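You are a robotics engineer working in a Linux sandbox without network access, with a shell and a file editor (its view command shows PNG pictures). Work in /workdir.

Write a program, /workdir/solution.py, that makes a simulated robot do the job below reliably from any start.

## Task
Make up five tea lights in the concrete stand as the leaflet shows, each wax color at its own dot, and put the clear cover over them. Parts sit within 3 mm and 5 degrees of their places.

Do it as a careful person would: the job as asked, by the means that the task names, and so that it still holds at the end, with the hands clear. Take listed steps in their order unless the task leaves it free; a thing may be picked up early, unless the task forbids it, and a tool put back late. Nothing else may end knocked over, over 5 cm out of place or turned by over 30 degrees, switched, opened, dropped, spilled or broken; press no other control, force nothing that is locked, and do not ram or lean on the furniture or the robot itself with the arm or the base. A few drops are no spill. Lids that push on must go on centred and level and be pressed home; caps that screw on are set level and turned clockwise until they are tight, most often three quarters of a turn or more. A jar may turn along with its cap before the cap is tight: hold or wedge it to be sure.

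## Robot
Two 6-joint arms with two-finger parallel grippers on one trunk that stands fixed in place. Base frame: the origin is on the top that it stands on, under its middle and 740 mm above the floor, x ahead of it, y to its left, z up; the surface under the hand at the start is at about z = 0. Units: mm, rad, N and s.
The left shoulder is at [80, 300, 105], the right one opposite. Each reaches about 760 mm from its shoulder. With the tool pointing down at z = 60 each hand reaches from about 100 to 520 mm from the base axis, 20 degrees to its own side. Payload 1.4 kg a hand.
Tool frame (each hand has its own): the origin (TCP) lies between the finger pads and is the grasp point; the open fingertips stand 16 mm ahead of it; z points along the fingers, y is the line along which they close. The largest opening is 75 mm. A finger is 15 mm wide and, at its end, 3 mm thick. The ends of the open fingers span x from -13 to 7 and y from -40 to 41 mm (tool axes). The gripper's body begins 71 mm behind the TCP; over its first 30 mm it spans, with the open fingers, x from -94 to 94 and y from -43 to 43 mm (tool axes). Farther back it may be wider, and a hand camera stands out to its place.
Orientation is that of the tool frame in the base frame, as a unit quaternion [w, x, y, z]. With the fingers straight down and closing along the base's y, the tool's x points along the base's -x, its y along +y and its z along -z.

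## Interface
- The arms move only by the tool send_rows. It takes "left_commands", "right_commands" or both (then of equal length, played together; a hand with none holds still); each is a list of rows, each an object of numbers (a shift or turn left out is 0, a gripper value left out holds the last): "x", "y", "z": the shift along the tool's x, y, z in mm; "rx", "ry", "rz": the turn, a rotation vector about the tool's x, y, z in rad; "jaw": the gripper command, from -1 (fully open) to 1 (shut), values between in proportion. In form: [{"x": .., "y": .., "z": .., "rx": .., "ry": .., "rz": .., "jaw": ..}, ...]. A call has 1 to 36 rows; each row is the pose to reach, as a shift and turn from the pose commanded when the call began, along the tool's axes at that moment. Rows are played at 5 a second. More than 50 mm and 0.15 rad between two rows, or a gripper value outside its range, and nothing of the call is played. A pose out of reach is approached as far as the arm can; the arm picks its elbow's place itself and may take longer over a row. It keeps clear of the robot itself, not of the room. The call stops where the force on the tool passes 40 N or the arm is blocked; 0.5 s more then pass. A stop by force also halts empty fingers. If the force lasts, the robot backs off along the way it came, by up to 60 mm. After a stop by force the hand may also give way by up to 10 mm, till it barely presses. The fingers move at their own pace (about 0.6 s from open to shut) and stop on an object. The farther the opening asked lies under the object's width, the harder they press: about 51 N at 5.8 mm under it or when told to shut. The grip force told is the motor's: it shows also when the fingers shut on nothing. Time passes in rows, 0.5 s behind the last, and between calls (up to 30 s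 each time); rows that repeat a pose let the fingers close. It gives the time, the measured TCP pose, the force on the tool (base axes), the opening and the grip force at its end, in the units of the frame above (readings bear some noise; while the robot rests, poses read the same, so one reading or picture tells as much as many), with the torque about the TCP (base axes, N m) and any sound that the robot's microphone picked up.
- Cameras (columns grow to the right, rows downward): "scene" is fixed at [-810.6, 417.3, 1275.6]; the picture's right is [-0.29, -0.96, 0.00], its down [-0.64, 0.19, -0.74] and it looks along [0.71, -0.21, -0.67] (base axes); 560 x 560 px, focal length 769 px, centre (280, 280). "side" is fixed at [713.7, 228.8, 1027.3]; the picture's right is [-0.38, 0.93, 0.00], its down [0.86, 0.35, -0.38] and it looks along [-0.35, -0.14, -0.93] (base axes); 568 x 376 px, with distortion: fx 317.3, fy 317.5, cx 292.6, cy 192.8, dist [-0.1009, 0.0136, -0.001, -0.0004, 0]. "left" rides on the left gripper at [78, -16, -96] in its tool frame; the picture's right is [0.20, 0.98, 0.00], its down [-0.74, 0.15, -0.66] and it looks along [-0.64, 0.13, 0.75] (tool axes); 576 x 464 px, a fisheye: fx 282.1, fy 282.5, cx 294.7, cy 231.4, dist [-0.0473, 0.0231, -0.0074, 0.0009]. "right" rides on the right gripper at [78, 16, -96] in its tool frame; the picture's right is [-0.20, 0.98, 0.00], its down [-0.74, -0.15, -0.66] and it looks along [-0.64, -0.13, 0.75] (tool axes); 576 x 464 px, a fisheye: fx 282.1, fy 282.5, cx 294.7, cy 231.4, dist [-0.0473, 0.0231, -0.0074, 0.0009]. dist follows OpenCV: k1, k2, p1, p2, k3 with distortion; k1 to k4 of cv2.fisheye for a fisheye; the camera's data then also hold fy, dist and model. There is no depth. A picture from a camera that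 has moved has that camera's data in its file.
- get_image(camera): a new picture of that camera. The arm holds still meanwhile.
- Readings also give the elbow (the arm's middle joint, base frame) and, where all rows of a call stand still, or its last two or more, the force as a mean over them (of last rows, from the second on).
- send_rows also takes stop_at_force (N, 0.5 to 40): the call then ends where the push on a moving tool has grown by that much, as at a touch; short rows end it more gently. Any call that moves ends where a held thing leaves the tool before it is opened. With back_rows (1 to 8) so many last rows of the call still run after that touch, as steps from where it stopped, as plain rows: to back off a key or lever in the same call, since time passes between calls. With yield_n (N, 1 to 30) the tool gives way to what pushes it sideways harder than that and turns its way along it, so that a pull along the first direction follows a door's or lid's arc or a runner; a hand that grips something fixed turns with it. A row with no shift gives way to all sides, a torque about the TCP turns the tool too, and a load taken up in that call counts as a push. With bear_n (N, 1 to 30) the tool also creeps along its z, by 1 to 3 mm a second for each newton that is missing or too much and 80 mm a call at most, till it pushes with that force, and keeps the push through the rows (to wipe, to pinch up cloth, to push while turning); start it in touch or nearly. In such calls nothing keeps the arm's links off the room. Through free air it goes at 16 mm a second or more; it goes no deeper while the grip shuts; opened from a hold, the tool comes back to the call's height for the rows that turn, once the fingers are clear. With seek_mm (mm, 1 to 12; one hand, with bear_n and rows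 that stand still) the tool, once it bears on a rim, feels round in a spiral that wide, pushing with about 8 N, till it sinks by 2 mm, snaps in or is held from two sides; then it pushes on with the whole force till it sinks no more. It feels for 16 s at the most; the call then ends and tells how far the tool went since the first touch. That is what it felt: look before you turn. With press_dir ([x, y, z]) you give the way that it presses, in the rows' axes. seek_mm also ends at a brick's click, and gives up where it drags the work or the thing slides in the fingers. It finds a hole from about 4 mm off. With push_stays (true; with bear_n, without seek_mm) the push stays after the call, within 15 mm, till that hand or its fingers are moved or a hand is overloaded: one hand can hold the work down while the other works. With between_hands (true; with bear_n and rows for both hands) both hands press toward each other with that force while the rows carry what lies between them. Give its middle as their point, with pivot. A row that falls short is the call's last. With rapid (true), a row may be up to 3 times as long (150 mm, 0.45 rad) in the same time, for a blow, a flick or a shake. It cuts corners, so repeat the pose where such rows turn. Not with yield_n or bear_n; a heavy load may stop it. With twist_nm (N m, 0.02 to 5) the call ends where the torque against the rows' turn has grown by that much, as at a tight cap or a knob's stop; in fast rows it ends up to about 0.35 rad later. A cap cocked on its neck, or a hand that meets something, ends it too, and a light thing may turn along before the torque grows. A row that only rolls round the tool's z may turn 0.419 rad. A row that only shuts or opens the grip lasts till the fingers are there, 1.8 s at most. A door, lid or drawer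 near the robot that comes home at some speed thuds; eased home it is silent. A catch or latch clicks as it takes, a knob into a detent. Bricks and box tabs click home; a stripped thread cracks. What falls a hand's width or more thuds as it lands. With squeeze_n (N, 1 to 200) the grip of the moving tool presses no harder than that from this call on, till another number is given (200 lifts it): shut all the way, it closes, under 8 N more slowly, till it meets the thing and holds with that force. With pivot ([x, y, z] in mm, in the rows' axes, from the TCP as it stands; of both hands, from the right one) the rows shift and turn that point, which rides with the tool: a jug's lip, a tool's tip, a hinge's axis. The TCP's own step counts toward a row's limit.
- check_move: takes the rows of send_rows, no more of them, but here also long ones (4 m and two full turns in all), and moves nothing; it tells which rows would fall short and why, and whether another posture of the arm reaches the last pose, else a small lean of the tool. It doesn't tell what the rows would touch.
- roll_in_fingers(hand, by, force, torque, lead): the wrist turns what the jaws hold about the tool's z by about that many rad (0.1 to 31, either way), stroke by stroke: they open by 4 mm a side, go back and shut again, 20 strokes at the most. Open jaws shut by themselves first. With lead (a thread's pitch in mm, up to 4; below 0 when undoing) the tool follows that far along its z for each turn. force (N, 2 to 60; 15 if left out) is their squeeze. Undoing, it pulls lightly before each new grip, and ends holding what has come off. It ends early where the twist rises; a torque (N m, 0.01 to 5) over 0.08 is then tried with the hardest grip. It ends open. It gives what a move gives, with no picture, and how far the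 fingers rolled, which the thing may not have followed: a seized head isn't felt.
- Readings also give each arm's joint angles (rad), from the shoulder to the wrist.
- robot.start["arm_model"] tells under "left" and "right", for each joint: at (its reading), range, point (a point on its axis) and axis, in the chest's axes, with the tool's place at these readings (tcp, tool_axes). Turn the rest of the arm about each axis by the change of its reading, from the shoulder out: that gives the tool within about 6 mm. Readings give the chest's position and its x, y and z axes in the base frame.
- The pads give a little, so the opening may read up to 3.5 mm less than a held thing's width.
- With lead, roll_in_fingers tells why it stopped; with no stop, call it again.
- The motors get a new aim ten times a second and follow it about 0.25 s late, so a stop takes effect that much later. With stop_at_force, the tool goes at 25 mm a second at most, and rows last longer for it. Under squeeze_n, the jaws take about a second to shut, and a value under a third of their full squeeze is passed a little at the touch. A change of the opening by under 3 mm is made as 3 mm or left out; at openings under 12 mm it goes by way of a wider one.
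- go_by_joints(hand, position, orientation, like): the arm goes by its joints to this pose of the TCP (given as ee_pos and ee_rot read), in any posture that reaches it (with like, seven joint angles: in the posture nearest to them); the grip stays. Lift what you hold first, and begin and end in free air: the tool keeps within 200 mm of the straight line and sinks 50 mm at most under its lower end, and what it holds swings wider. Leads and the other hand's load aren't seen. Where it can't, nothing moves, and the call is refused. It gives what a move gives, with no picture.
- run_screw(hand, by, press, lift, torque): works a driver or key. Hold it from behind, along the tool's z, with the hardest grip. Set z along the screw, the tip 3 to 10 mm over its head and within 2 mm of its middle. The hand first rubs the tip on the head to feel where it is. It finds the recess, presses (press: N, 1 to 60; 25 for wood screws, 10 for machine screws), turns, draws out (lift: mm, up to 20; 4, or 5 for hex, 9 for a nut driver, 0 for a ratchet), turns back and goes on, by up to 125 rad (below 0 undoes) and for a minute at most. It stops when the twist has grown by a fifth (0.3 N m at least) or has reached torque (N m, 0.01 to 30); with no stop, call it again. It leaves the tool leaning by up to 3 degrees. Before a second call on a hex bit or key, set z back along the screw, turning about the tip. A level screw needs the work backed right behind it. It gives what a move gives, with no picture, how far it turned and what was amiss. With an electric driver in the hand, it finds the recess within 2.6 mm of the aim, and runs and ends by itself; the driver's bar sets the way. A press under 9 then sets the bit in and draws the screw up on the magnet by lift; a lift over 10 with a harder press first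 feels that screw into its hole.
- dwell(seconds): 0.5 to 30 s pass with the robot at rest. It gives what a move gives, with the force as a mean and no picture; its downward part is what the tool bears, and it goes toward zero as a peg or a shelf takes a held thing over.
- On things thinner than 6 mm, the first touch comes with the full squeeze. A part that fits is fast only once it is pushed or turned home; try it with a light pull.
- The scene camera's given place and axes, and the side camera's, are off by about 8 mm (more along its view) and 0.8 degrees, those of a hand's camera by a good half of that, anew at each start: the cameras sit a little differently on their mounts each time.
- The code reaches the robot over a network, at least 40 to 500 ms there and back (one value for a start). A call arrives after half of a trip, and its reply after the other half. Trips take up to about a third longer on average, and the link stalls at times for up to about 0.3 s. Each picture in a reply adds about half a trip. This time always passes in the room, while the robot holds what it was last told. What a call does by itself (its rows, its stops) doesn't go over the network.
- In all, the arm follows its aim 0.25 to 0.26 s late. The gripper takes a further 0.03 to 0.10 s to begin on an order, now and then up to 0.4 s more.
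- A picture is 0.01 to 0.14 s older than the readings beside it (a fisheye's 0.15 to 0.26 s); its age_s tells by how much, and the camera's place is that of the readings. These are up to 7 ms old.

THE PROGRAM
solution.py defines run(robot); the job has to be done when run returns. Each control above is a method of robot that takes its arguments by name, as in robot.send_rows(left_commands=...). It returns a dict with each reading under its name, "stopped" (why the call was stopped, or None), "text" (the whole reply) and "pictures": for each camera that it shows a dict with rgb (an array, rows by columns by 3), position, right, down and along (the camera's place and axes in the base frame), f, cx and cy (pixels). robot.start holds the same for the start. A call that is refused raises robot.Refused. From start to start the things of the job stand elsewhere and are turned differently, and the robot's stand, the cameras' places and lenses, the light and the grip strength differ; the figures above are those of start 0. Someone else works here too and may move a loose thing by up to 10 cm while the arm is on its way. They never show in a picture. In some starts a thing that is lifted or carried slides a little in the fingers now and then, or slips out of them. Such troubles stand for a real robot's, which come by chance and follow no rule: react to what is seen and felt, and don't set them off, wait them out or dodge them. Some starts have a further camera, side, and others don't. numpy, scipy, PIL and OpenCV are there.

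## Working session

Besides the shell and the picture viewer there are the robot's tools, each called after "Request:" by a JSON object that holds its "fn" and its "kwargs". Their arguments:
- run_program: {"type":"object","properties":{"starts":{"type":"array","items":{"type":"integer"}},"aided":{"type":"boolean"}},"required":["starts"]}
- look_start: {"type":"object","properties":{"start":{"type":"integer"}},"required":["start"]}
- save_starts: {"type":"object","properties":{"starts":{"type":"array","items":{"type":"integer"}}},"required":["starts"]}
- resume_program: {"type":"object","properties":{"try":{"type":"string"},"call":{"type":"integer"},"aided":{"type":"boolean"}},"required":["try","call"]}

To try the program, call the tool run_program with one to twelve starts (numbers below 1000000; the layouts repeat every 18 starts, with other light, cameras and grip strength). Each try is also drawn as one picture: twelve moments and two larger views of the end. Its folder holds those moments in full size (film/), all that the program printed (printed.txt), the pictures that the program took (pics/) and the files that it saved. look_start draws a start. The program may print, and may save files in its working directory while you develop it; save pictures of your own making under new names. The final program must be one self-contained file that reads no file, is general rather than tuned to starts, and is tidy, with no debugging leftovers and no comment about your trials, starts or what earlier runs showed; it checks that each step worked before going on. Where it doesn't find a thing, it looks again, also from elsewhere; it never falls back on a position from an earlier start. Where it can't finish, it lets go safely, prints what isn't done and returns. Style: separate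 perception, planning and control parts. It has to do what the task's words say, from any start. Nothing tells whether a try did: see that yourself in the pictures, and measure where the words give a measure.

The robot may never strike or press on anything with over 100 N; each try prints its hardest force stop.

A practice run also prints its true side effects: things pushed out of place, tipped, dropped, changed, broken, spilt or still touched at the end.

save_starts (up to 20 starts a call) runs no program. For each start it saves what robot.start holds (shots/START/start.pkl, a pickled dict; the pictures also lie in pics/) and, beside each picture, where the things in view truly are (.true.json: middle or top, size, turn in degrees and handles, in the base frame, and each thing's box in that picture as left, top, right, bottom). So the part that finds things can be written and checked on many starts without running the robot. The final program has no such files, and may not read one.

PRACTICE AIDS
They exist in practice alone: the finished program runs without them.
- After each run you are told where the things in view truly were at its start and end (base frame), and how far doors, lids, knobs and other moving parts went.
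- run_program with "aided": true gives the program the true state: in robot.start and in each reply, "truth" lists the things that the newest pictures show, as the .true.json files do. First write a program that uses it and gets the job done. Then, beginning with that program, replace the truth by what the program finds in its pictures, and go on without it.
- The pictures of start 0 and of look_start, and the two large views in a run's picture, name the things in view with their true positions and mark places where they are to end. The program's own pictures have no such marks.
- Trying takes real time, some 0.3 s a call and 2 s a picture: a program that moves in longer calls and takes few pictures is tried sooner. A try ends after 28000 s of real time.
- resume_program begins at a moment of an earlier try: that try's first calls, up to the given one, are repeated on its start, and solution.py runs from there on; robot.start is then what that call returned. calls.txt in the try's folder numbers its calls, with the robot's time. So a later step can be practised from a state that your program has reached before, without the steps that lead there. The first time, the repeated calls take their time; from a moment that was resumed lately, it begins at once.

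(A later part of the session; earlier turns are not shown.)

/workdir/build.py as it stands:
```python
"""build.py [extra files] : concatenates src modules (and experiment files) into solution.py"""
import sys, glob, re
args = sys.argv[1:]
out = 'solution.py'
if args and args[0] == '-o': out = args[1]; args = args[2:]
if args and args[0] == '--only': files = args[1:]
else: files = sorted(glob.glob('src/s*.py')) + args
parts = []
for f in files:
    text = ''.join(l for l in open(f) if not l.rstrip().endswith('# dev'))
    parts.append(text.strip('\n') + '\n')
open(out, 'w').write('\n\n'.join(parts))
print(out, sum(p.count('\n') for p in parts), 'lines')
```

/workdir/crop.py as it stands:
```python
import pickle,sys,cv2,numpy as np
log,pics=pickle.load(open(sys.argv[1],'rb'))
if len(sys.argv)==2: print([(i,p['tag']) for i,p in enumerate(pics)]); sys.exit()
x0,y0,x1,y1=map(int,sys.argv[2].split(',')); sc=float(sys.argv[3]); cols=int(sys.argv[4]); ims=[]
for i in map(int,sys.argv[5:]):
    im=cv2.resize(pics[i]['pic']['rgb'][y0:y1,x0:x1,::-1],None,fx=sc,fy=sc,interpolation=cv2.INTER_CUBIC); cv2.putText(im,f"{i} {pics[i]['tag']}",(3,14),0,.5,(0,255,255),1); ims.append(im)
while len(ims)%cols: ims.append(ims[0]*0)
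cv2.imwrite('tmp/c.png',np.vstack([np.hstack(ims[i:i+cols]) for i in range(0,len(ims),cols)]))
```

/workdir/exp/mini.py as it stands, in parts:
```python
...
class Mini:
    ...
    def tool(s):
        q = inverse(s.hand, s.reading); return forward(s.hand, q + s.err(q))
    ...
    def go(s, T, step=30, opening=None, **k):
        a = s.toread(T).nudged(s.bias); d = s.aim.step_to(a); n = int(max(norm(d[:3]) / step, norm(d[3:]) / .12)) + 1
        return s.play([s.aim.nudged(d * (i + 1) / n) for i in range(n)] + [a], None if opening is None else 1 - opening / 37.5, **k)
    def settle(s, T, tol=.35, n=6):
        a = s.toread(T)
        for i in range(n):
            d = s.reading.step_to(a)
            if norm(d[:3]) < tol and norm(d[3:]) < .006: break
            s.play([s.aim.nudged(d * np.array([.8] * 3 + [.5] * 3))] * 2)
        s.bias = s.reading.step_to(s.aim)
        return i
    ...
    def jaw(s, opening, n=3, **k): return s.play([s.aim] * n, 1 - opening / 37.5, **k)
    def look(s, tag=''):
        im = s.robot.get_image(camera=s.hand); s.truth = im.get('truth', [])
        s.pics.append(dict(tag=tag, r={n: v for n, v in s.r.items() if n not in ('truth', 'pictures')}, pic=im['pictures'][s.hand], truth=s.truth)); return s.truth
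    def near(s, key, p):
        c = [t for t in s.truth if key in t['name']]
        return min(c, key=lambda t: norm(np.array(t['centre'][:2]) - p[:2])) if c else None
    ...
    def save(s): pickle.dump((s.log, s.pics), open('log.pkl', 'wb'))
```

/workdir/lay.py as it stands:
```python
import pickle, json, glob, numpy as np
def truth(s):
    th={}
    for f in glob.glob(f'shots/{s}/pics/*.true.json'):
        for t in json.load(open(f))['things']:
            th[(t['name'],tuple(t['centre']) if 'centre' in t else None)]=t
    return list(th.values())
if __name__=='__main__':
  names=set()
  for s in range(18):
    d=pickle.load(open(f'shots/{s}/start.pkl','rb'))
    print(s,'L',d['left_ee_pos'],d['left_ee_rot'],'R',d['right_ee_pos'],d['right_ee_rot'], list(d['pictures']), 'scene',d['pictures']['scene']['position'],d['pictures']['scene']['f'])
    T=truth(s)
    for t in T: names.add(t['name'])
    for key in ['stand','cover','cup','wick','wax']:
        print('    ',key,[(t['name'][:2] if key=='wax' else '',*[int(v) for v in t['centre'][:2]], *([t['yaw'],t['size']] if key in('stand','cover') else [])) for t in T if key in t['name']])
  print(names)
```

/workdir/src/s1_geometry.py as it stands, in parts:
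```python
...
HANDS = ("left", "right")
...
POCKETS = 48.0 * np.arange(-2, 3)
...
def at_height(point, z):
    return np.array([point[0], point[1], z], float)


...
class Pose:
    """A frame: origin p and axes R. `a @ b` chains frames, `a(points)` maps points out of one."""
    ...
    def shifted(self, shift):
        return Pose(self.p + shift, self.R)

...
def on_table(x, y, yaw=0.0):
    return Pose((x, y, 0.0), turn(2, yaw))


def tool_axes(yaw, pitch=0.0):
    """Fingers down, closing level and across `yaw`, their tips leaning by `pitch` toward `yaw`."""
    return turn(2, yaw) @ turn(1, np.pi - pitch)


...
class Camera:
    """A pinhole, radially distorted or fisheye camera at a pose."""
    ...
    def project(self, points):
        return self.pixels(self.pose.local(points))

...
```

Request:
{"fn": "run_program", "kwargs": {"starts": [2,9], "aided": true}}

```text
start 2: the program ran to its end; ended at 97 s after 82 calls; force stops 2, the hardest at 40 N; side effects: none; picture: runs/007_start2/film.png
truly, at the start (base frame, mm): concrete tea light stand middle [389.0, 176.0, 9.0], turned -136.0 degrees; tea light cup middle [640.0, 392.0, 11.0], turned -82.0 degrees; tea light cup middle [339.0, 343.0, 11.0], turned 24.0 degrees; tea light cup middle [686.0, 288.0, 11.0], turned -132.0 degrees; tea light cup middle [416.0, 311.0, 11.0], turned -20.0 degrees; tea light cup middle [440.0, 501.0, 11.0], turned -42.0 degrees; tea light wick middle [336.0, 274.0, 16.0], turned 134.0 degrees; tea light wick middle [605.0, 196.0, 16.0], turned 3.0 degrees; tea light wick middle [281.0, 172.0, 16.0], turned 179.0 degrees; tea light wick middle [252.0, 298.0, 16.0], turned 3.0 degrees; tea light wick middle [184.0, 9.0, 16.0], turned -173.0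 degrees; pink wax blank middle [217.0, 245.0, 10.0], turned 141.0 degrees; yellow wax blank middle [198.0, 86.0, 10.0], turned -162.0 degrees; green wax blank middle [295.0, -76.0, 10.0], turned 136.0 degrees; blue wax blank middle [250.0, -31.0, 10.0], turned 153.0 degrees; purple wax blank middle [168.0, -116.0, 10.0], turned 40.0 degrees
truly, at the end (base frame, mm): concrete tea light stand middle [389.0, 176.0, 9.0], turned -136.0 degrees; tea light cup middle [640.0, 392.0, 11.0], turned -82.0 degrees; tea light cup middle [421.0, 309.0, 30.0], turned 29.0 degrees; tea light cup middle [686.0, 288.0, 11.0], turned -132.0 degrees; tea light cup middle [420.0, 309.0, 11.0], turned -12.0 degrees; tea light cup middle [441.0, 512.0, 11.0], turned -55.0 degrees; tea light wick middle [605.0, 196.0, 16.0], turned 3.0 degrees; tea light wick middle [252.0, 298.0, 16.0], turned 3.0 degrees; pink wax blank middle [217.0, 245.0, 10.0], turned 141.0 degrees; yellow wax blank middle [198.0, 86.0, 10.0], turned -162.0 degrees; green wax blank middle [295.0, -76.0, 10.0], turned 136.0 degrees; blue wax blank middle [250.0, -31.0, 10.0], turned 153.0 degrees; purple wax blank middle [168.0, -116.0, 10.0], turned 40.0 degrees; clear dust cover middle [461.0, 120.0, 21.0], turned -133.0 degrees; leaflet middle [539.0, -67.0, 133.0], turned -139.0 degrees
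at tcp [339.4 342.9  26.3] op 51.9 gf 0.0 F [1.9, 0.5, 0.2]  ([339.0, 343.0, 11.0], 0)
sq 1 [(14.2, 39.4, 2.9), (15.0, 39.4, 3.6), (15.8, 39.4, 3.3), (16.7, 39.4, 2.8), (17.5, 39.4, 3.3), (18.4, 39.4, 2.9), (19.2, 39.4, 2.9), (20.0, 39.4, 3.7)]
grip tcp [339.  342.4  26.4] op 39.4 gf 3.7 F [-1.2, 0.3, 0.5]  ([340.0, 340.0, 11.0], 0)
lift tcp [336.  342.8  70.6] op 0.0 gf 3.7 F [-3.5, 0.8, -0.8]  ([340.0, 340.0, 11.0], 0)
done tcp [337.  343.4  57.1] op 21.8 gf 0.0 F [-0.5, 0.2, -1.1]  ([341.0, 341.0, 39.0], 3)
at tcp [410.8 311.8  48.8] op 22.3 gf 0.1 F [1.6, 0.7, 13.5]  ([414.0, 311.0, 32.0], 1)
sq 2 [(49.5, 0.0, 26.8), (50.4, 0.0, 27.1), (51.2, 0.0, 26.8), (52.0, 0.0, 27.2), (52.9, 0.0, 27.5), (53.7, 0.0, 27.0), (54.5, 0.0, 27.0), (55.4, 0.0, 27.2)]
grip tcp [423.  311.5  36.8] op 0.0 gf 27.2 F [-1.1, 0.1, 6.2]  ([421.0, 308.0, 29.0], 15)
lift tcp [425.4 311.8  43.8] op 0.0 gf 27.1 F [-3.5, 0.3, -1.0]  ([415.0, 311.0, 29.0], 27)
done tcp [419.6 310.9  41.5] op 17.7 gf 0.0 F [2.8, 1.2, -0.3]  ([421.0, 309.0, 11.0], 0)
at tcp [438.9 499.2  24.9] op 51.6 gf 0.1 F [-8.6, -4.8, -1.6]  ([435.0, 513.0, 22.0], 68)
sq 3.5 [(81.1, 4.1, 6.4), (81.9, 4.1, 7.2), (82.7, 4.1, 7.5), (83.6, 4.1, 7.3), (84.4, 4.1, 7.4), (85.2, 4.1, 7.3), (86.0, 4.1, 6.7), (86.9, 4.1, 6.9)]
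grip tcp [441.7 496.6  26.8] op 4.1 gf 6.9 F [2.2, 1.1, 1.4]  ([441.0, 511.0, 12.0], 3)
lift tcp [443.6 498.7  73.4] op 4.1 gf 7.0 F [-4.7, -2.3, -1.2]  ([444.0, 514.0, 59.0], 2)
done tcp [443.2 499.2  61.4] op 51.9 gf 0.0 F [-1.6, -0.7, 0.5]  ([441.0, 512.0, 11.0], 0)

start 9: the program ran to its end; ended at 86 s after 73 calls; force stops 0; side effects: none; picture: runs/007_start9/film.png
truly, at the start (base frame, mm): concrete tea light stand middle [425.0, 179.0, 9.0], turned -137.0 degrees; tea light cup middle [305.0, 317.0, 11.0], turned -132.0 degrees; tea light cup middle [667.0, 403.0, 11.0], turned 108.0 degrees; tea light cup middle [383.0, 404.0, 11.0], turned 58.0 degrees; tea light cup middle [403.0, 312.0, 11.0], turned 140.0 degrees; tea light cup middle [578.0, 311.0, 11.0], turned 83.0 degrees; tea light wick middle [533.0, 518.0, 16.0], turned -163.0 degrees; tea light wick middle [260.0, 166.0, 16.0], turned 72.0 degrees; tea light wick middle [209.0, 173.0, 16.0], turned 31.0 degrees; tea light wick middle [232.0, 214.0, 16.0], turned 2.0 degrees; tea light wick middle [327.0, -21.0, 16.0], turned -122.0 degrees; pink wax blank middle [232.0, -18.0, 10.0], turned -88.0 degrees; yellow wax blank middle [80.0, -83.0, 10.0], turned 172.0 degrees; green wax blank middle [275.0, -101.0, 10.0], turned -84.0 degrees; blue wax blank middle [323.0, -226.0, 10.0], turned -175.0 degrees; purple wax blank middle [349.0, 245.0, 10.0], turned 55.0 degrees
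truly, at the end (base frame, mm): concrete tea light stand middle [425.0, 179.0, 9.0], turned -137.0 degrees; tea light cup middle [304.0, 318.0, 11.0], turned -131.0 degrees; tea light cup middle [667.0, 403.0, 11.0], turned 108.0 degrees; tea light cup middle [384.0, 405.0, 11.0], turned 55.0 degrees; tea light cup middle [403.0, 311.0, 11.0], turned 140.0 degrees; tea light cup middle [578.0, 311.0, 11.0], turned 83.0 degrees; tea light wick middle [533.0, 518.0, 16.0], turned -163.0 degrees; tea light wick middle [260.0, 166.0, 16.0], turned 72.0 degrees; tea light wick middle [209.0, 173.0, 16.0], turned 31.0 degrees; tea light wick middle [232.0, 214.0, 16.0], turned 2.0 degrees; tea light wick middle [327.0, -21.0, 16.0], turned -122.0 degrees; pink wax blank middle [232.0, -18.0, 10.0], turned -88.0 degrees; yellow wax blank middle [80.0, -83.0, 10.0], turned 172.0 degrees; green wax blank middle [275.0, -101.0, 10.0], turned -84.0 degrees; blue wax blank middle [323.0, -226.0, 10.0], turned -175.0 degrees; purple wax blank middle [349.0, 245.0, 10.0], turned 55.0 degrees
at tcp [304.8 316.8  26.9] op 52.0 gf 0.1 F [-1.0, -0.1, -0.3]  ([305.0, 317.0, 11.0], 0)
pos 39 [(46, 45.9, 0.0), (42.5, 42.8, 0.1), (39, 37.7, 5.4), (39, 37.7, 5.1), (39, 37.7, 4.4)]
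grip tcp [305.3 316.6  27.4] op 37.7 gf 4.4 F [0.6, 0.2, -0.3]  ([306.0, 316.0, 11.0], 0)
lift tcp [303.1 318.   70.7] op 37.7 gf 5.6 F [-2.4, -0.3, -1.4]  ([304.0, 318.0, 55.0], 0)
done tcp [304.  318.1  58.9] op 51.7 gf 0.0 F [0.1, -0.2, -0.7]  ([304.0, 318.0, 11.0], 0)
at tcp [383.  403.7  26.4] op 51.7 gf 0.1 F [-1.6, 0.5, -0.7]  ([383.0, 404.0, 11.0], 0)
pos 38 [(46, 45.6, 0.1), (42.5, 42.8, 0.1), (38, 38.4, 4.6), (38, 38.4, 4.4), (38, 38.4, 4.5)]
grip tcp [383.3 403.5  26.5] op 38.4 gf 4.5 F [-0.9, -0.8, 0.2]  ([384.0, 401.0, 12.0], 0)
lift tcp [382.1 406.1  70. ] op 38.4 gf 5.2 F [-3.2, 0.5, -1.5]  ([383.0, 405.0, 55.0], 0)
done tcp [382.7 405.3  56.8] op 51.3 gf 0.1 F [0.2, 0.6, -0.2]  ([384.0, 405.0, 11.0], 0)
at tcp [402.9 312.1  26.9] op 51.3 gf 0.1 F [-1.1, 0.4, -0.4]  ([403.0, 312.0, 11.0], 0)
pos 37 [(46, 45.6, 0.1), (42.5, 42.5, 0.1), (37, 37.4, 4.6), (37, 37.4, 4.7), (37, 37.4, 3.5)]
grip tcp [403.5 312.8  27.8] op 37.4 gf 3.5 F [-0.8, 0.0, 0.7]  ([403.0, 312.0, 11.0], 0)
lift tcp [404.  311.1  71.4] op 37.4 gf 4.7 F [-2.7, 0.6, -0.5]  ([404.0, 311.0, 55.0], 1)
done tcp [404.1 311.4  57.9] op 52.4 gf 0.0 F [0.4, 0.4, -0.1]  ([403.0, 311.0, 11.0], 0)
```

```bash
cd /workdir
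cat > exp/e3.py <<'E'
def run(robot):
    m = Mini(robot, 'left', [-.08, -.27, -1.17, .33, -.74, -1.58], [.02, .2, .81, .9])
    st = on_table(425, 179, np.radians(-137)); R = tool_axes(np.radians(10))
    def P(p, z): return Pose(at_height(p, z), R)
    def T_(key, p): t = m.near(key, np.array(p, float)); return np.array(t['centre']), t['tilt']
    def pick(key, p, z, op, to, sq):
        m.go(P(m.tool.p, 90)); m.go(P(p, 90), opening=op); m.go(P(p, z + 20)); m.settle(P(p, z + 20), 1); m.go(P(p, z), 8); m.settle(P(p, z)); m.look('at ' + key)
        m.jaw(to, 6, squeeze_n=sq); m.look('grip ' + key); print('grip', key, m.r['left_opening'], m.r['left_gripper_force']); m.go(P(p, 85), 15)
    def over(key, goal, z):
        T = P(goal, 85); m.go(T); T = P(goal, z); m.go(T, 10)
        for i in range(4):
            m.settle(T); m.look('over ' + key); t = m.near(key, m.tool.p)
            e = np.array(goal[:2]) - t['centre'][:2]
            if np.abs(e).max() < .6: break
            T = T.shifted(np.r_[e * .8, 0])
        return T
    try:
        cups = []
        for k, p, to, sq in ((4, (305, 317), 38, 3), (3, (383, 404), 38, 200), (2, (403, 312), 0, 2.5)):
            pick('cup', p, 27, 52, to, sq); goal = st([POCKETS[k], 0, 0]).round()
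            T = over('cup', goal, 27 + 21); m.go(P(T.p, 27 + 11), 3); m.jaw(50, squeeze_n=200); m.go(P(T.p, 70), 15); m.look('done cup'); cups.append(T_('cup', goal)[0]); print('cup', goal, T_('cup', goal))
        for c, p, offs in zip(cups, ((260, 166), (209, 173), (232, 214)), ((8, 5, 3, 2, 1, 0), (0,), (2,))):
            z = 40
            for off in offs:
                pick('wick', p, z, 20, 0, 8); goal = c + [off, 0, 0]
                T = over('wick', goal, 40 + 18); m.go(P(T.p, 40 + 13), 3); m.look('down wick'); a = T_('wick', c); m.jaw(14); m.go(P(T.p, 75), 10); m.look('done wick'); p, tilt = T_('wick', c)
                print('wick off', off, 'held', a[0] - c, a[1], 'free', p - c, tilt, m.near('wick', c)['foot_top_z']); z = 51
        for c, p, off in zip(cups, ((349, 245), (232, -18), (275, -101)), (0, 1, 0)):
            pick('wax', p, 28, 50, 0, 8); T = over('wax', c + [off, 0, 0], 28 + 46)
            for z in (40, 35, 30, 26, 23):
                m.go(P(T.p, 28 + z), 2); m.look('down wax'); a = T_('wax', c); b = T_('wick', c); print('  wax', a[0] - c, a[1], 'wick', b[0] - c, b[1], m.r['left_wrist_force'], m.tool.p[2].round(1))
            m.jaw(44); m.go(P(T.p, 85), 10); m.look('done wax'); a = T_('wax', c); b = T_('wick', c); print('wax', a[0] - c, a[1], 'wick', b[0] - c, b[1])
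    finally: m.save()
E
python build.py --only src/s1_geometry.py exp/mini.py exp/e3.py
```

```text
solution.py 354 lines
```

Request:
{"fn": "run_program", "kwargs": {"starts": [9], "aided": true}}

```text
start 9: the program ran to its end; ended at 739 s after 675 calls; force stops 0; side effects: tea cup broken; picture: runs/008_start9/film.png
truly, at the start (base frame, mm): concrete tea light stand middle [425.0, 179.0, 9.0], turned -137.0 degrees; tea light cup middle [305.0, 317.0, 11.0], turned -132.0 degrees; tea light cup middle [667.0, 403.0, 11.0], turned 108.0 degrees; tea light cup middle [383.0, 404.0, 11.0], turned 58.0 degrees; tea light cup middle [403.0, 312.0, 11.0], turned 140.0 degrees; tea light cup middle [578.0, 311.0, 11.0], turned 83.0 degrees; tea light wick middle [533.0, 518.0, 16.0], turned -163.0 degrees; tea light wick middle [260.0, 166.0, 16.0], turned 72.0 degrees; tea light wick middle [209.0, 173.0, 16.0], turned 31.0 degrees; tea light wick middle [232.0, 214.0, 16.0], turned 2.0 degrees; tea light wick middle [327.0, -21.0, 16.0], turned -122.0 degrees; pink wax blank middle [232.0, -18.0, 10.0], turned -88.0 degrees; yellow wax blank middle [80.0, -83.0, 10.0], turned 172.0 degrees; green wax blank middle [275.0, -101.0, 10.0], turned -84.0 degrees; blue wax blank middle [323.0, -226.0, 10.0], turned -175.0 degrees; purple wax blank middle [349.0, 245.0, 10.0], turned 55.0 degrees
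truly, at the end (base frame, mm): concrete tea light stand middle [425.0, 180.0, 9.0], turned -137.0 degrees; tea light cup middle [355.0, 114.0, 21.0], turned -133.0 degrees; tea light cup middle [667.0, 403.0, 11.0], turned 108.0 degrees; tea light cup middle [390.0, 146.0, 21.0], turned 59.0 degrees; tea light cup middle [425.0, 179.0, 21.0], turned 139.0 degrees; tea light cup middle [578.0, 311.0, 11.0], turned 83.0 degrees; tea light wick middle [533.0, 518.0, 16.0], turned -163.0 degrees; tea light wick middle [355.0, 115.0, 28.0], turned 69.0 degrees; tea light wick middle [327.0, -21.0, 16.0], turned -122.0 degrees; pink wax blank middle [390.0, 147.0, 36.0], turned -91.0 degrees; yellow wax blank middle [80.0, -83.0, 10.0], turned 172.0 degrees; green wax blank middle [425.0, 180.0, 37.0], turned -86.0 degrees; blue wax blank middle [323.0, -226.0, 10.0], turned -175.0 degrees; purple wax blank middle [355.0, 115.0, 23.0], turned 56.0 degrees; clear dust cover middle [512.0, 129.0, 21.0], turned -142.0 degrees; leaflet middle [596.0, -31.0, 133.0], turned -134.0 degrees
grip cup 39.4 2.5
cup [355. 114.   0.] (array([355., 114.,  21.]), 0)
grip cup 37.7 5.5
cup [390. 146.   0.] (array([390., 146.,  21.]), 0)
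grip cup 36.7 4.7
cup [425. 179.   0.] (array([425., 179.,  21.]), 0)
grip wick 1.7 8.2
wick off 8 held [7. 0. 8.] 1 free [5. 0. 7.] 8 [12.0, 45.0]
grip wick 1.7 8.1
wick off 5 held [ 7.  0. 12.] 9 free [9. 0. 8.] 0 [13.0, 44.0]
grip wick 1.7 8.5
wick off 3 held [ 2.  1. 10.] 10 free [3. 1. 7.] 6 [12.0, 45.0]
grip wick 1.7 8.0
wick off 2 held [ 1.  0. 13.] 7 free [2. 0. 7.] 3 [12.0, 44.0]
grip wick 1.4 38.2
wick off 1 held [ 0.  0. 11.] 3 free [0. 0. 7.] 0 [12.0, 43.0]
grip wick 1.4 7.7
wick off 0 held [-2.  1.  8.] 1 free [-1.  1.  7.] 2 [12.0, 44.0]
grip wick 1.4 7.2
wick off 0 held [0. 0. 9.] 1 free [0. 0. 7.] 0 [12.0, 43.0]
grip wick 1.4 21.2
wick off 2 held [1. 0. 8.] 1 free [1. 1. 7.] 0 [12.0, 43.0]
grip wax 34.7 6.3
  wax [-1.  0. 30.] 1 wick [-1.  1.  7.] 2 [0.5, -0.9, 0.4] 68.9
  wax [-1.  0. 26.] 1 wick [-1.  1.  7.] 2 [0.8, -0.5, 0.1] 65.4
  wax [-1.  0. 21.] 1 wick [-1.  1.  7.] 2 [0.0, 0.2, 0.5] 60.8
  wax [-1.  0. 16.] 1 wick [-2.  1.  7.] 1 [-0.4, -0.3, 0.5] 55.8
  wax [-1.  0. 14.] 1 wick [-2.  0.  7.] 2 [0.1, 0.6, 1.0] 53.7
wax [0. 1. 2.] 0 wick [0. 1. 7.] 0
grip wax 35.0 8.2
  wax [ 1.  0. 36.] 1 wick [0. 0. 7.] 0 [2.2, 0.0, 0.3] 70.7
  wax [ 1.  0. 31.] 1 wick [0. 0. 7.] 0 [1.2, -0.3, 0.7] 66.2
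  wax [ 0.  0. 26.] 1 wick [0. 0. 7.] 0 [0.5, -0.4, 1.1] 61.0
  wax [ 1.  0. 23.] 1 wick [0. 0. 7.] 0 [0.7, -0.3, 1.0] 58.1
  wax [ 1.  0. 20.] 1 wick [0. 0. 7.] 0 [-0.5, 0.3, 0.9] 54.5
wax [ 0.  1. 15.] 16 wick [0. 1. 7.] 1
grip wax 35.7 9.2
  wax [ 1.  0. 39.] 1 wick [1. 1. 7.] 0 [-0.2, -0.2, 0.7] 69.9
  wax [ 1.  0. 35.] 1 wick [1. 1. 7.] 0 [-0.5, 0.1, 0.8] 66.2
  wax [ 1.  0. 30.] 1 wick [1. 1. 7.] 0 [0.2, -0.3, -0.1] 61.1
  wax [ 1.  0. 25.] 1 wick [1. 1. 7.] 0 [0.5, 0.0, 0.5] 56.4
  wax [ 1.  0. 21.] 1 wick [1. 1. 7.] 0 [-2.1, 1.3, 0.0] 52.3
wax [ 0.  1. 16.] 11 wick [1. 1. 7.] 1
```

```bash
cd /workdir
cat > tmp/l1.py <<'E'
import sys; sys.path.insert(0,'src')
from s1_geometry import *
import pickle
ims=[]
for s in (0,1,3,5,8,11,13,16,17):
    d=pickle.load(open(f'shots/{s}/start.pkl','rb')); row=[]
    for n in ('scene','right'):
        p=d['pictures'][n]; c=Camera(p); g=np.stack(np.meshgrid(np.arange(100,700,10.),np.arange(-200,400,10.),[0.]),-1).reshape(-1,3); uv=c.project(g).round().astype(int); h,w=p['rgb'].shape[:2]
        ok=(uv[:,0]>0)&(uv[:,1]>0)&(uv[:,0]<w)&(uv[:,1]<h); v=p['rgb'][uv[ok,1],uv[ok,0]]; print(s,n,np.median(v,0),end=' ')
        row.append(cv2.resize(p['rgb'],(int(w*260/h),260),interpolation=cv2.INTER_AREA))
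    print(); ims.append(np.hstack(row))
w=max(i.shape[1] for i in ims); ims=[np.pad(i,((0,0),(0,w-i.shape[1]),(0,0))) for i in ims]
cv2.imwrite('tmp/c.png',np.vstack([np.hstack(ims[i:i+3]) for i in (0,3,6)])[...,::-1])
E
python tmp/l1.py
```

```text
0 scene [75. 79. 80.] 0 right [79. 79. 78.] 
1 scene [72. 79. 81.] 1 right [74. 77. 78.] 
3 scene [68. 69. 70.] 3 right [60. 62. 63.] 
5 scene [66. 66. 67.] 5 right [59. 58. 57.] 
8 scene [67. 67. 66.] 8 right [101. 100.  99.] 
11 scene [73. 73. 73.] 11 right [80. 81. 82.] 
13 scene [70. 71. 70.] 13 right [66. 66. 66.] 
16 scene [70. 71. 71.] 16 right [71. 69. 66.] 
17 scene [71. 71. 71.] 17 right [76. 77. 77.] 
```

View /workdir/tmp/c.png

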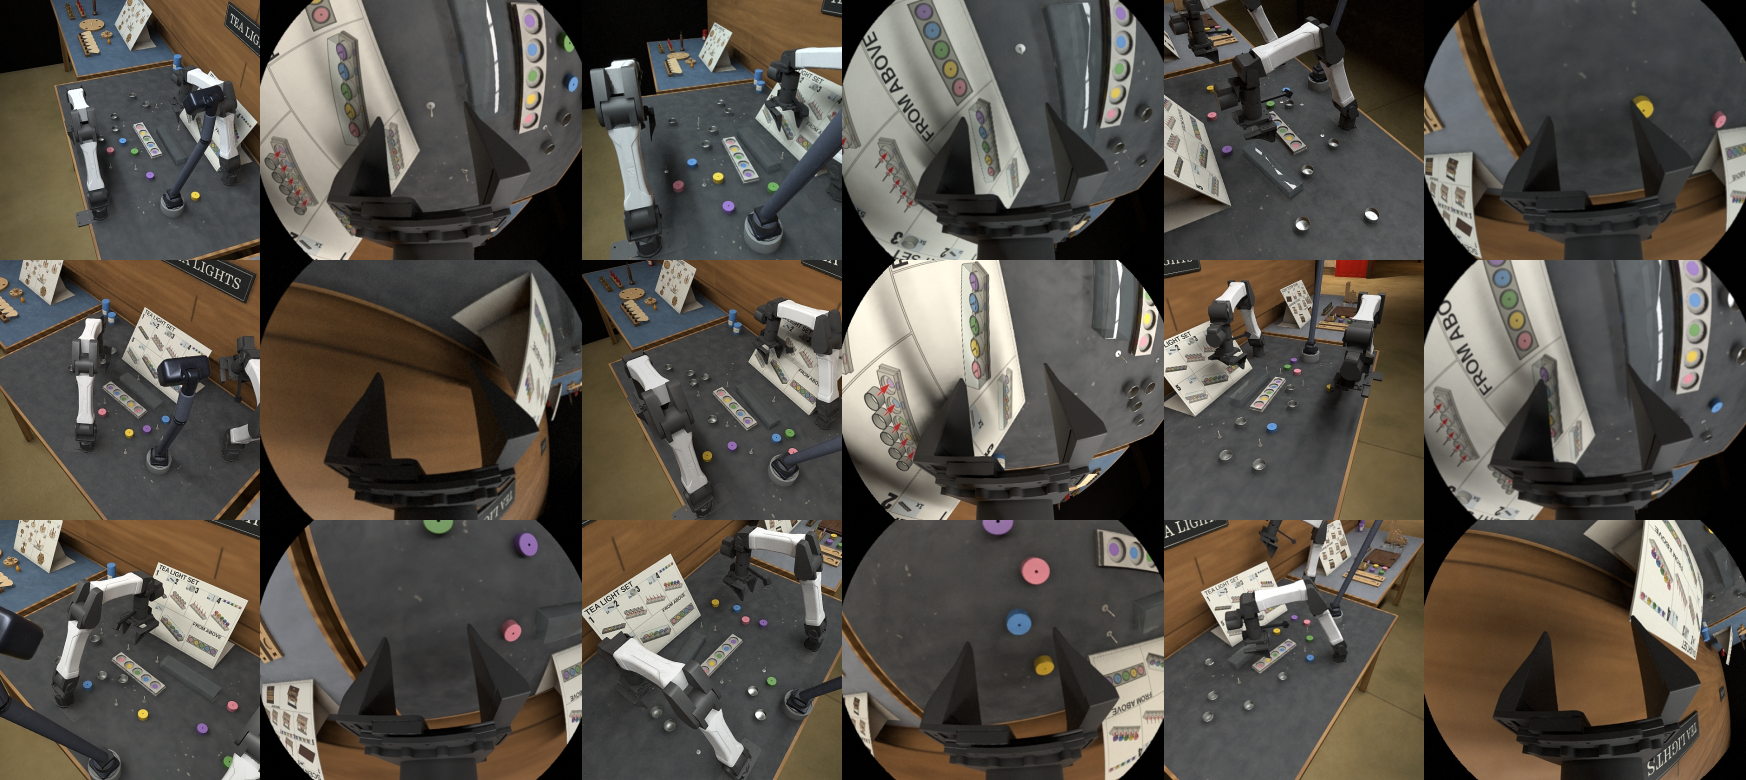

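Request:
{"fn": "save_starts", "kwargs": {"starts": [18,19,20,21,22,23,24,25,26,27,28,29,30,31,32,33,34,35]}}

```text
shots/18: start.pkl, pics/000_scene.true.json, pics/000_right.true.json, pics/000_left.true.json, pics/000_side.true.json
shots/19: start.pkl, pics/000_scene.true.json, pics/000_right.true.json, pics/000_left.true.json, pics/000_side.true.json
shots/20: start.pkl, pics/000_scene.true.json, pics/000_right.true.json, pics/000_left.true.json, pics/000_side.true.json
shots/21: start.pkl, pics/000_scene.true.json, pics/000_right.true.json, pics/000_left.true.json, pics/000_side.true.json
shots/22: start.pkl, pics/000_scene.true.json, pics/000_right.true.json, pics/000_left.true.json, pics/000_side.true.json
shots/23: start.pkl, pics/000_scene.true.json, pics/000_right.true.json, pics/000_left.true.json, pics/000_side.true.json
shots/24: start.pkl, pics/000_scene.true.json, pics/000_right.true.json, pics/000_left.true.json, pics/000_side.true.json
shots/25: start.pkl, pics/000_scene.true.json, pics/000_right.true.json, pics/000_left.true.json, pics/000_side.true.json
shots/26: start.pkl, pics/000_scene.true.json, pics/000_right.true.json, pics/000_left.true.json, pics/000_side.true.json
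shots/27: start.pkl, pics/000_scene.true.json, pics/000_right.true.json, pics/000_left.true.json, pics/000_side.true.json
shots/28: start.pkl, pics/000_scene.true.json, pics/000_right.true.json, pics/000_left.true.json, pics/000_side.true.json
shots/29: start.pkl, pics/000_scene.true.json, pics/000_right.true.json, pics/000_left.true.json, pics/000_side.true.json
shots/30: start.pkl, pics/000_scene.true.json, pics/000_right.true.json, pics/000_left.true.json, pics/000_side.true.json
shots/31: start.pkl, pics/000_scene.true.json, pics/000_right.true.json, pics/000_left.true.json, pics/000_side.true.json
shots/32: start.pkl, pics/000_scene.true.json, pics/000_right.true.json, pics/000_left.true.json, pics/000_side.true.json
shots/33: start.pkl, pics/000_scene.true.json, pics/000_right.true.json, pics/000_left.true.json, pics/000_side.true.json
shots/34: start.pkl, pics/000_scene.true.json, pics/000_right.true.json, pics/000_left.true.json, pics/000_side.true.json
shots/35: start.pkl, pics/000_scene.true.json, pics/000_right.true.json, pics/000_left.true.json, pics/000_side.true.json
```

```bash
cd /workdir && python - <<'E'
from lay import *
for s in range(18,36):
    a=pickle.load(open(f'shots/{s-18}/start.pkl','rb')); b=pickle.load(open(f'shots/{s}/start.pkl','rb'))
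    A={(t['name'],tuple(t['centre'])) for t in truth(s-18)}; B={(t['name'],tuple(t['centre'])) for t in truth(s)}
    print(s,len(A),len(B),len(A&B),list(b['pictures']),b['pictures']['scene']['position'],b['pictures']['scene']['f'],b['right_ee_pos'],[(t['name'][:5],t['centre'][:2],t['yaw']) for t in truth(s) if t['name'][:2] in('le','cl')])
E
```

```text
18 16 16 16 ['scene', 'right', 'left', 'side'] [-667.   377.   795.7] 699.5 [386.7, -220.8, 123.4] []
19 16 16 16 ['scene', 'right', 'left', 'side'] [-227.9  301.5  684.2] 535.4 [299.4, -243.2, 125.8] []
20 16 16 16 ['scene', 'right', 'left', 'side'] [ 565.9 1203.3 1011.8] 769.3 [305.4, -297.1, 123.9] []
21 16 16 16 ['scene', 'right', 'left', 'side'] [-128.5 -462.5 1241.5] 769.3 [396.3, -296.8, 119.3] []
22 16 16 16 ['scene', 'right', 'left', 'side'] [-291.3 -162.6  811.3] 524.1 [305.4, -297.4, 124.1] []
23 16 16 15 ['scene', 'right', 'left', 'side'] [ 135.9 -422.7  852.7] 600.0 [304.4, -297.0, 177.8] []
24 16 16 16 ['scene', 'right', 'left', 'side'] [1090.4  471.6 1063.9] 769.3 [384.8, -221.6, 120.2] []
25 16 16 16 ['scene', 'right', 'left', 'side'] [-158.6   31.5  912. ] 595.8 [305.6, -296.6, 123.9] []
26 16 16 15 ['scene', 'right', 'left', 'side'] [986.7 145.9 831.1] 518.5 [396.4, -297.0, 122.9] [('clear', [283.0, -118.0], 176.0)]
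27 16 16 16 ['scene', 'right', 'left', 'side'] [-532.7 -816.6 1230.2] 769.3 [307.0, -296.9, 123.7] []
28 16 16 15 ['scene', 'right', 'left', 'side'] [ 148.2 -352.9  856.5] 583.0 [299.0, -242.9, 123.9] [('clear', [432.0, 112.0], 38.0)]
29 16 16 16 ['scene', 'right', 'left', 'side'] [878.4 426.5 851.4] 498.3 [386.9, -221.0, 119.3] [('clear', [400.0, -145.0], 178.0)]
30 16 16 16 ['scene', 'right', 'left', 'side'] [-253.4 -263.5  732.2] 750.1 [300.3, -242.6, 123.7] []
31 16 16 15 ['scene', 'right', 'left', 'side'] [ 258.9 1717.1 1009.6] 769.3 [396.7, -296.6, 118.6] [('clear', [465.0, 36.0], 93.0)]
32 16 16 15 ['scene', 'right', 'left', 'side'] [ 935.1 1141.8  995.6] 769.3 [387.4, -220.4, 118.7] [('clear', [432.0, 136.0], -128.0)]
33 16 16 15 ['scene', 'right', 'left', 'side'] [ 630.3 1352.2  891. ] 769.3 [308.6, -297.1, 179.8] [('clear', [508.0, 124.0], -136.0)]
34 16 16 16 ['scene', 'right', 'left', 'side'] [-123.7  559.3  648.8] 589.8 [397.2, -297.4, 118.1] []
35 15 16 13 ['scene', 'right', 'left', 'side'] [-850.8  248.4 1502.1] 769.3 [307.2, -297.1, 292.7] []
```

```bash
cd /workdir && cat > tmp/l2.py <<'E'
import sys; sys.path.insert(0,'src')
from s1_geometry import *
import pickle
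from scipy.optimize import least_squares
# image circle
for s in (0,5,20,31):
    d=pickle.load(open(f'shots/{s}/start.pkl','rb'))
    for h in HANDS:
        p=d['pictures'][h]; g=p['rgb'].mean(2); y,x=np.mgrid[:464,:576]; r=np.hypot(x-p['cx'],y-p['cy']).round().astype(int)
        print(s,h,[int(np.percentile(g[(r==k)&(y<330)],50)) for k in range(270,312,3)])
E
python tmp/l2.py; python - <<'E'
import pickle,cv2,numpy as np
ims=[]
for s in (5,13,17,31,27,35):
    d=pickle.load(open(f'/workdir/shots/{s}/start.pkl','rb')); ims.append(d['pictures']['scene']['rgb'][...,::-1])
cv2.imwrite('/workdir/tmp/c.png',np.vstack([np.hstack(ims[:3]),np.hstack(ims[3:])]))
E
```

```text
0 left [101, 97, 96, 97, 101, 104, 105, 105, 106, 104, 102, 101, 1, 0]
0 right [109, 118, 130, 126, 142, 143, 133, 145, 152, 141, 140, 139, 10, 0]
5 left [87, 87, 87, 87, 88, 89, 88, 88, 87, 86, 85, 85, 1, 0]
5 right [60, 60, 60, 60, 61, 61, 61, 62, 62, 61, 62, 61, 11, 0]
20 left [78, 79, 79, 78, 79, 79, 79, 80, 84, 80, 77, 77, 6, 0]
20 right [67, 68, 69, 69, 69, 69, 70, 70, 71, 73, 73, 74, 3, 0]
31 left [84, 84, 84, 84, 84, 84, 83, 83, 83, 84, 85, 86, 0, 0]
31 right [72, 93, 93, 94, 72, 69, 63, 64, 66, 66, 66, 67, 7, 0]
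```

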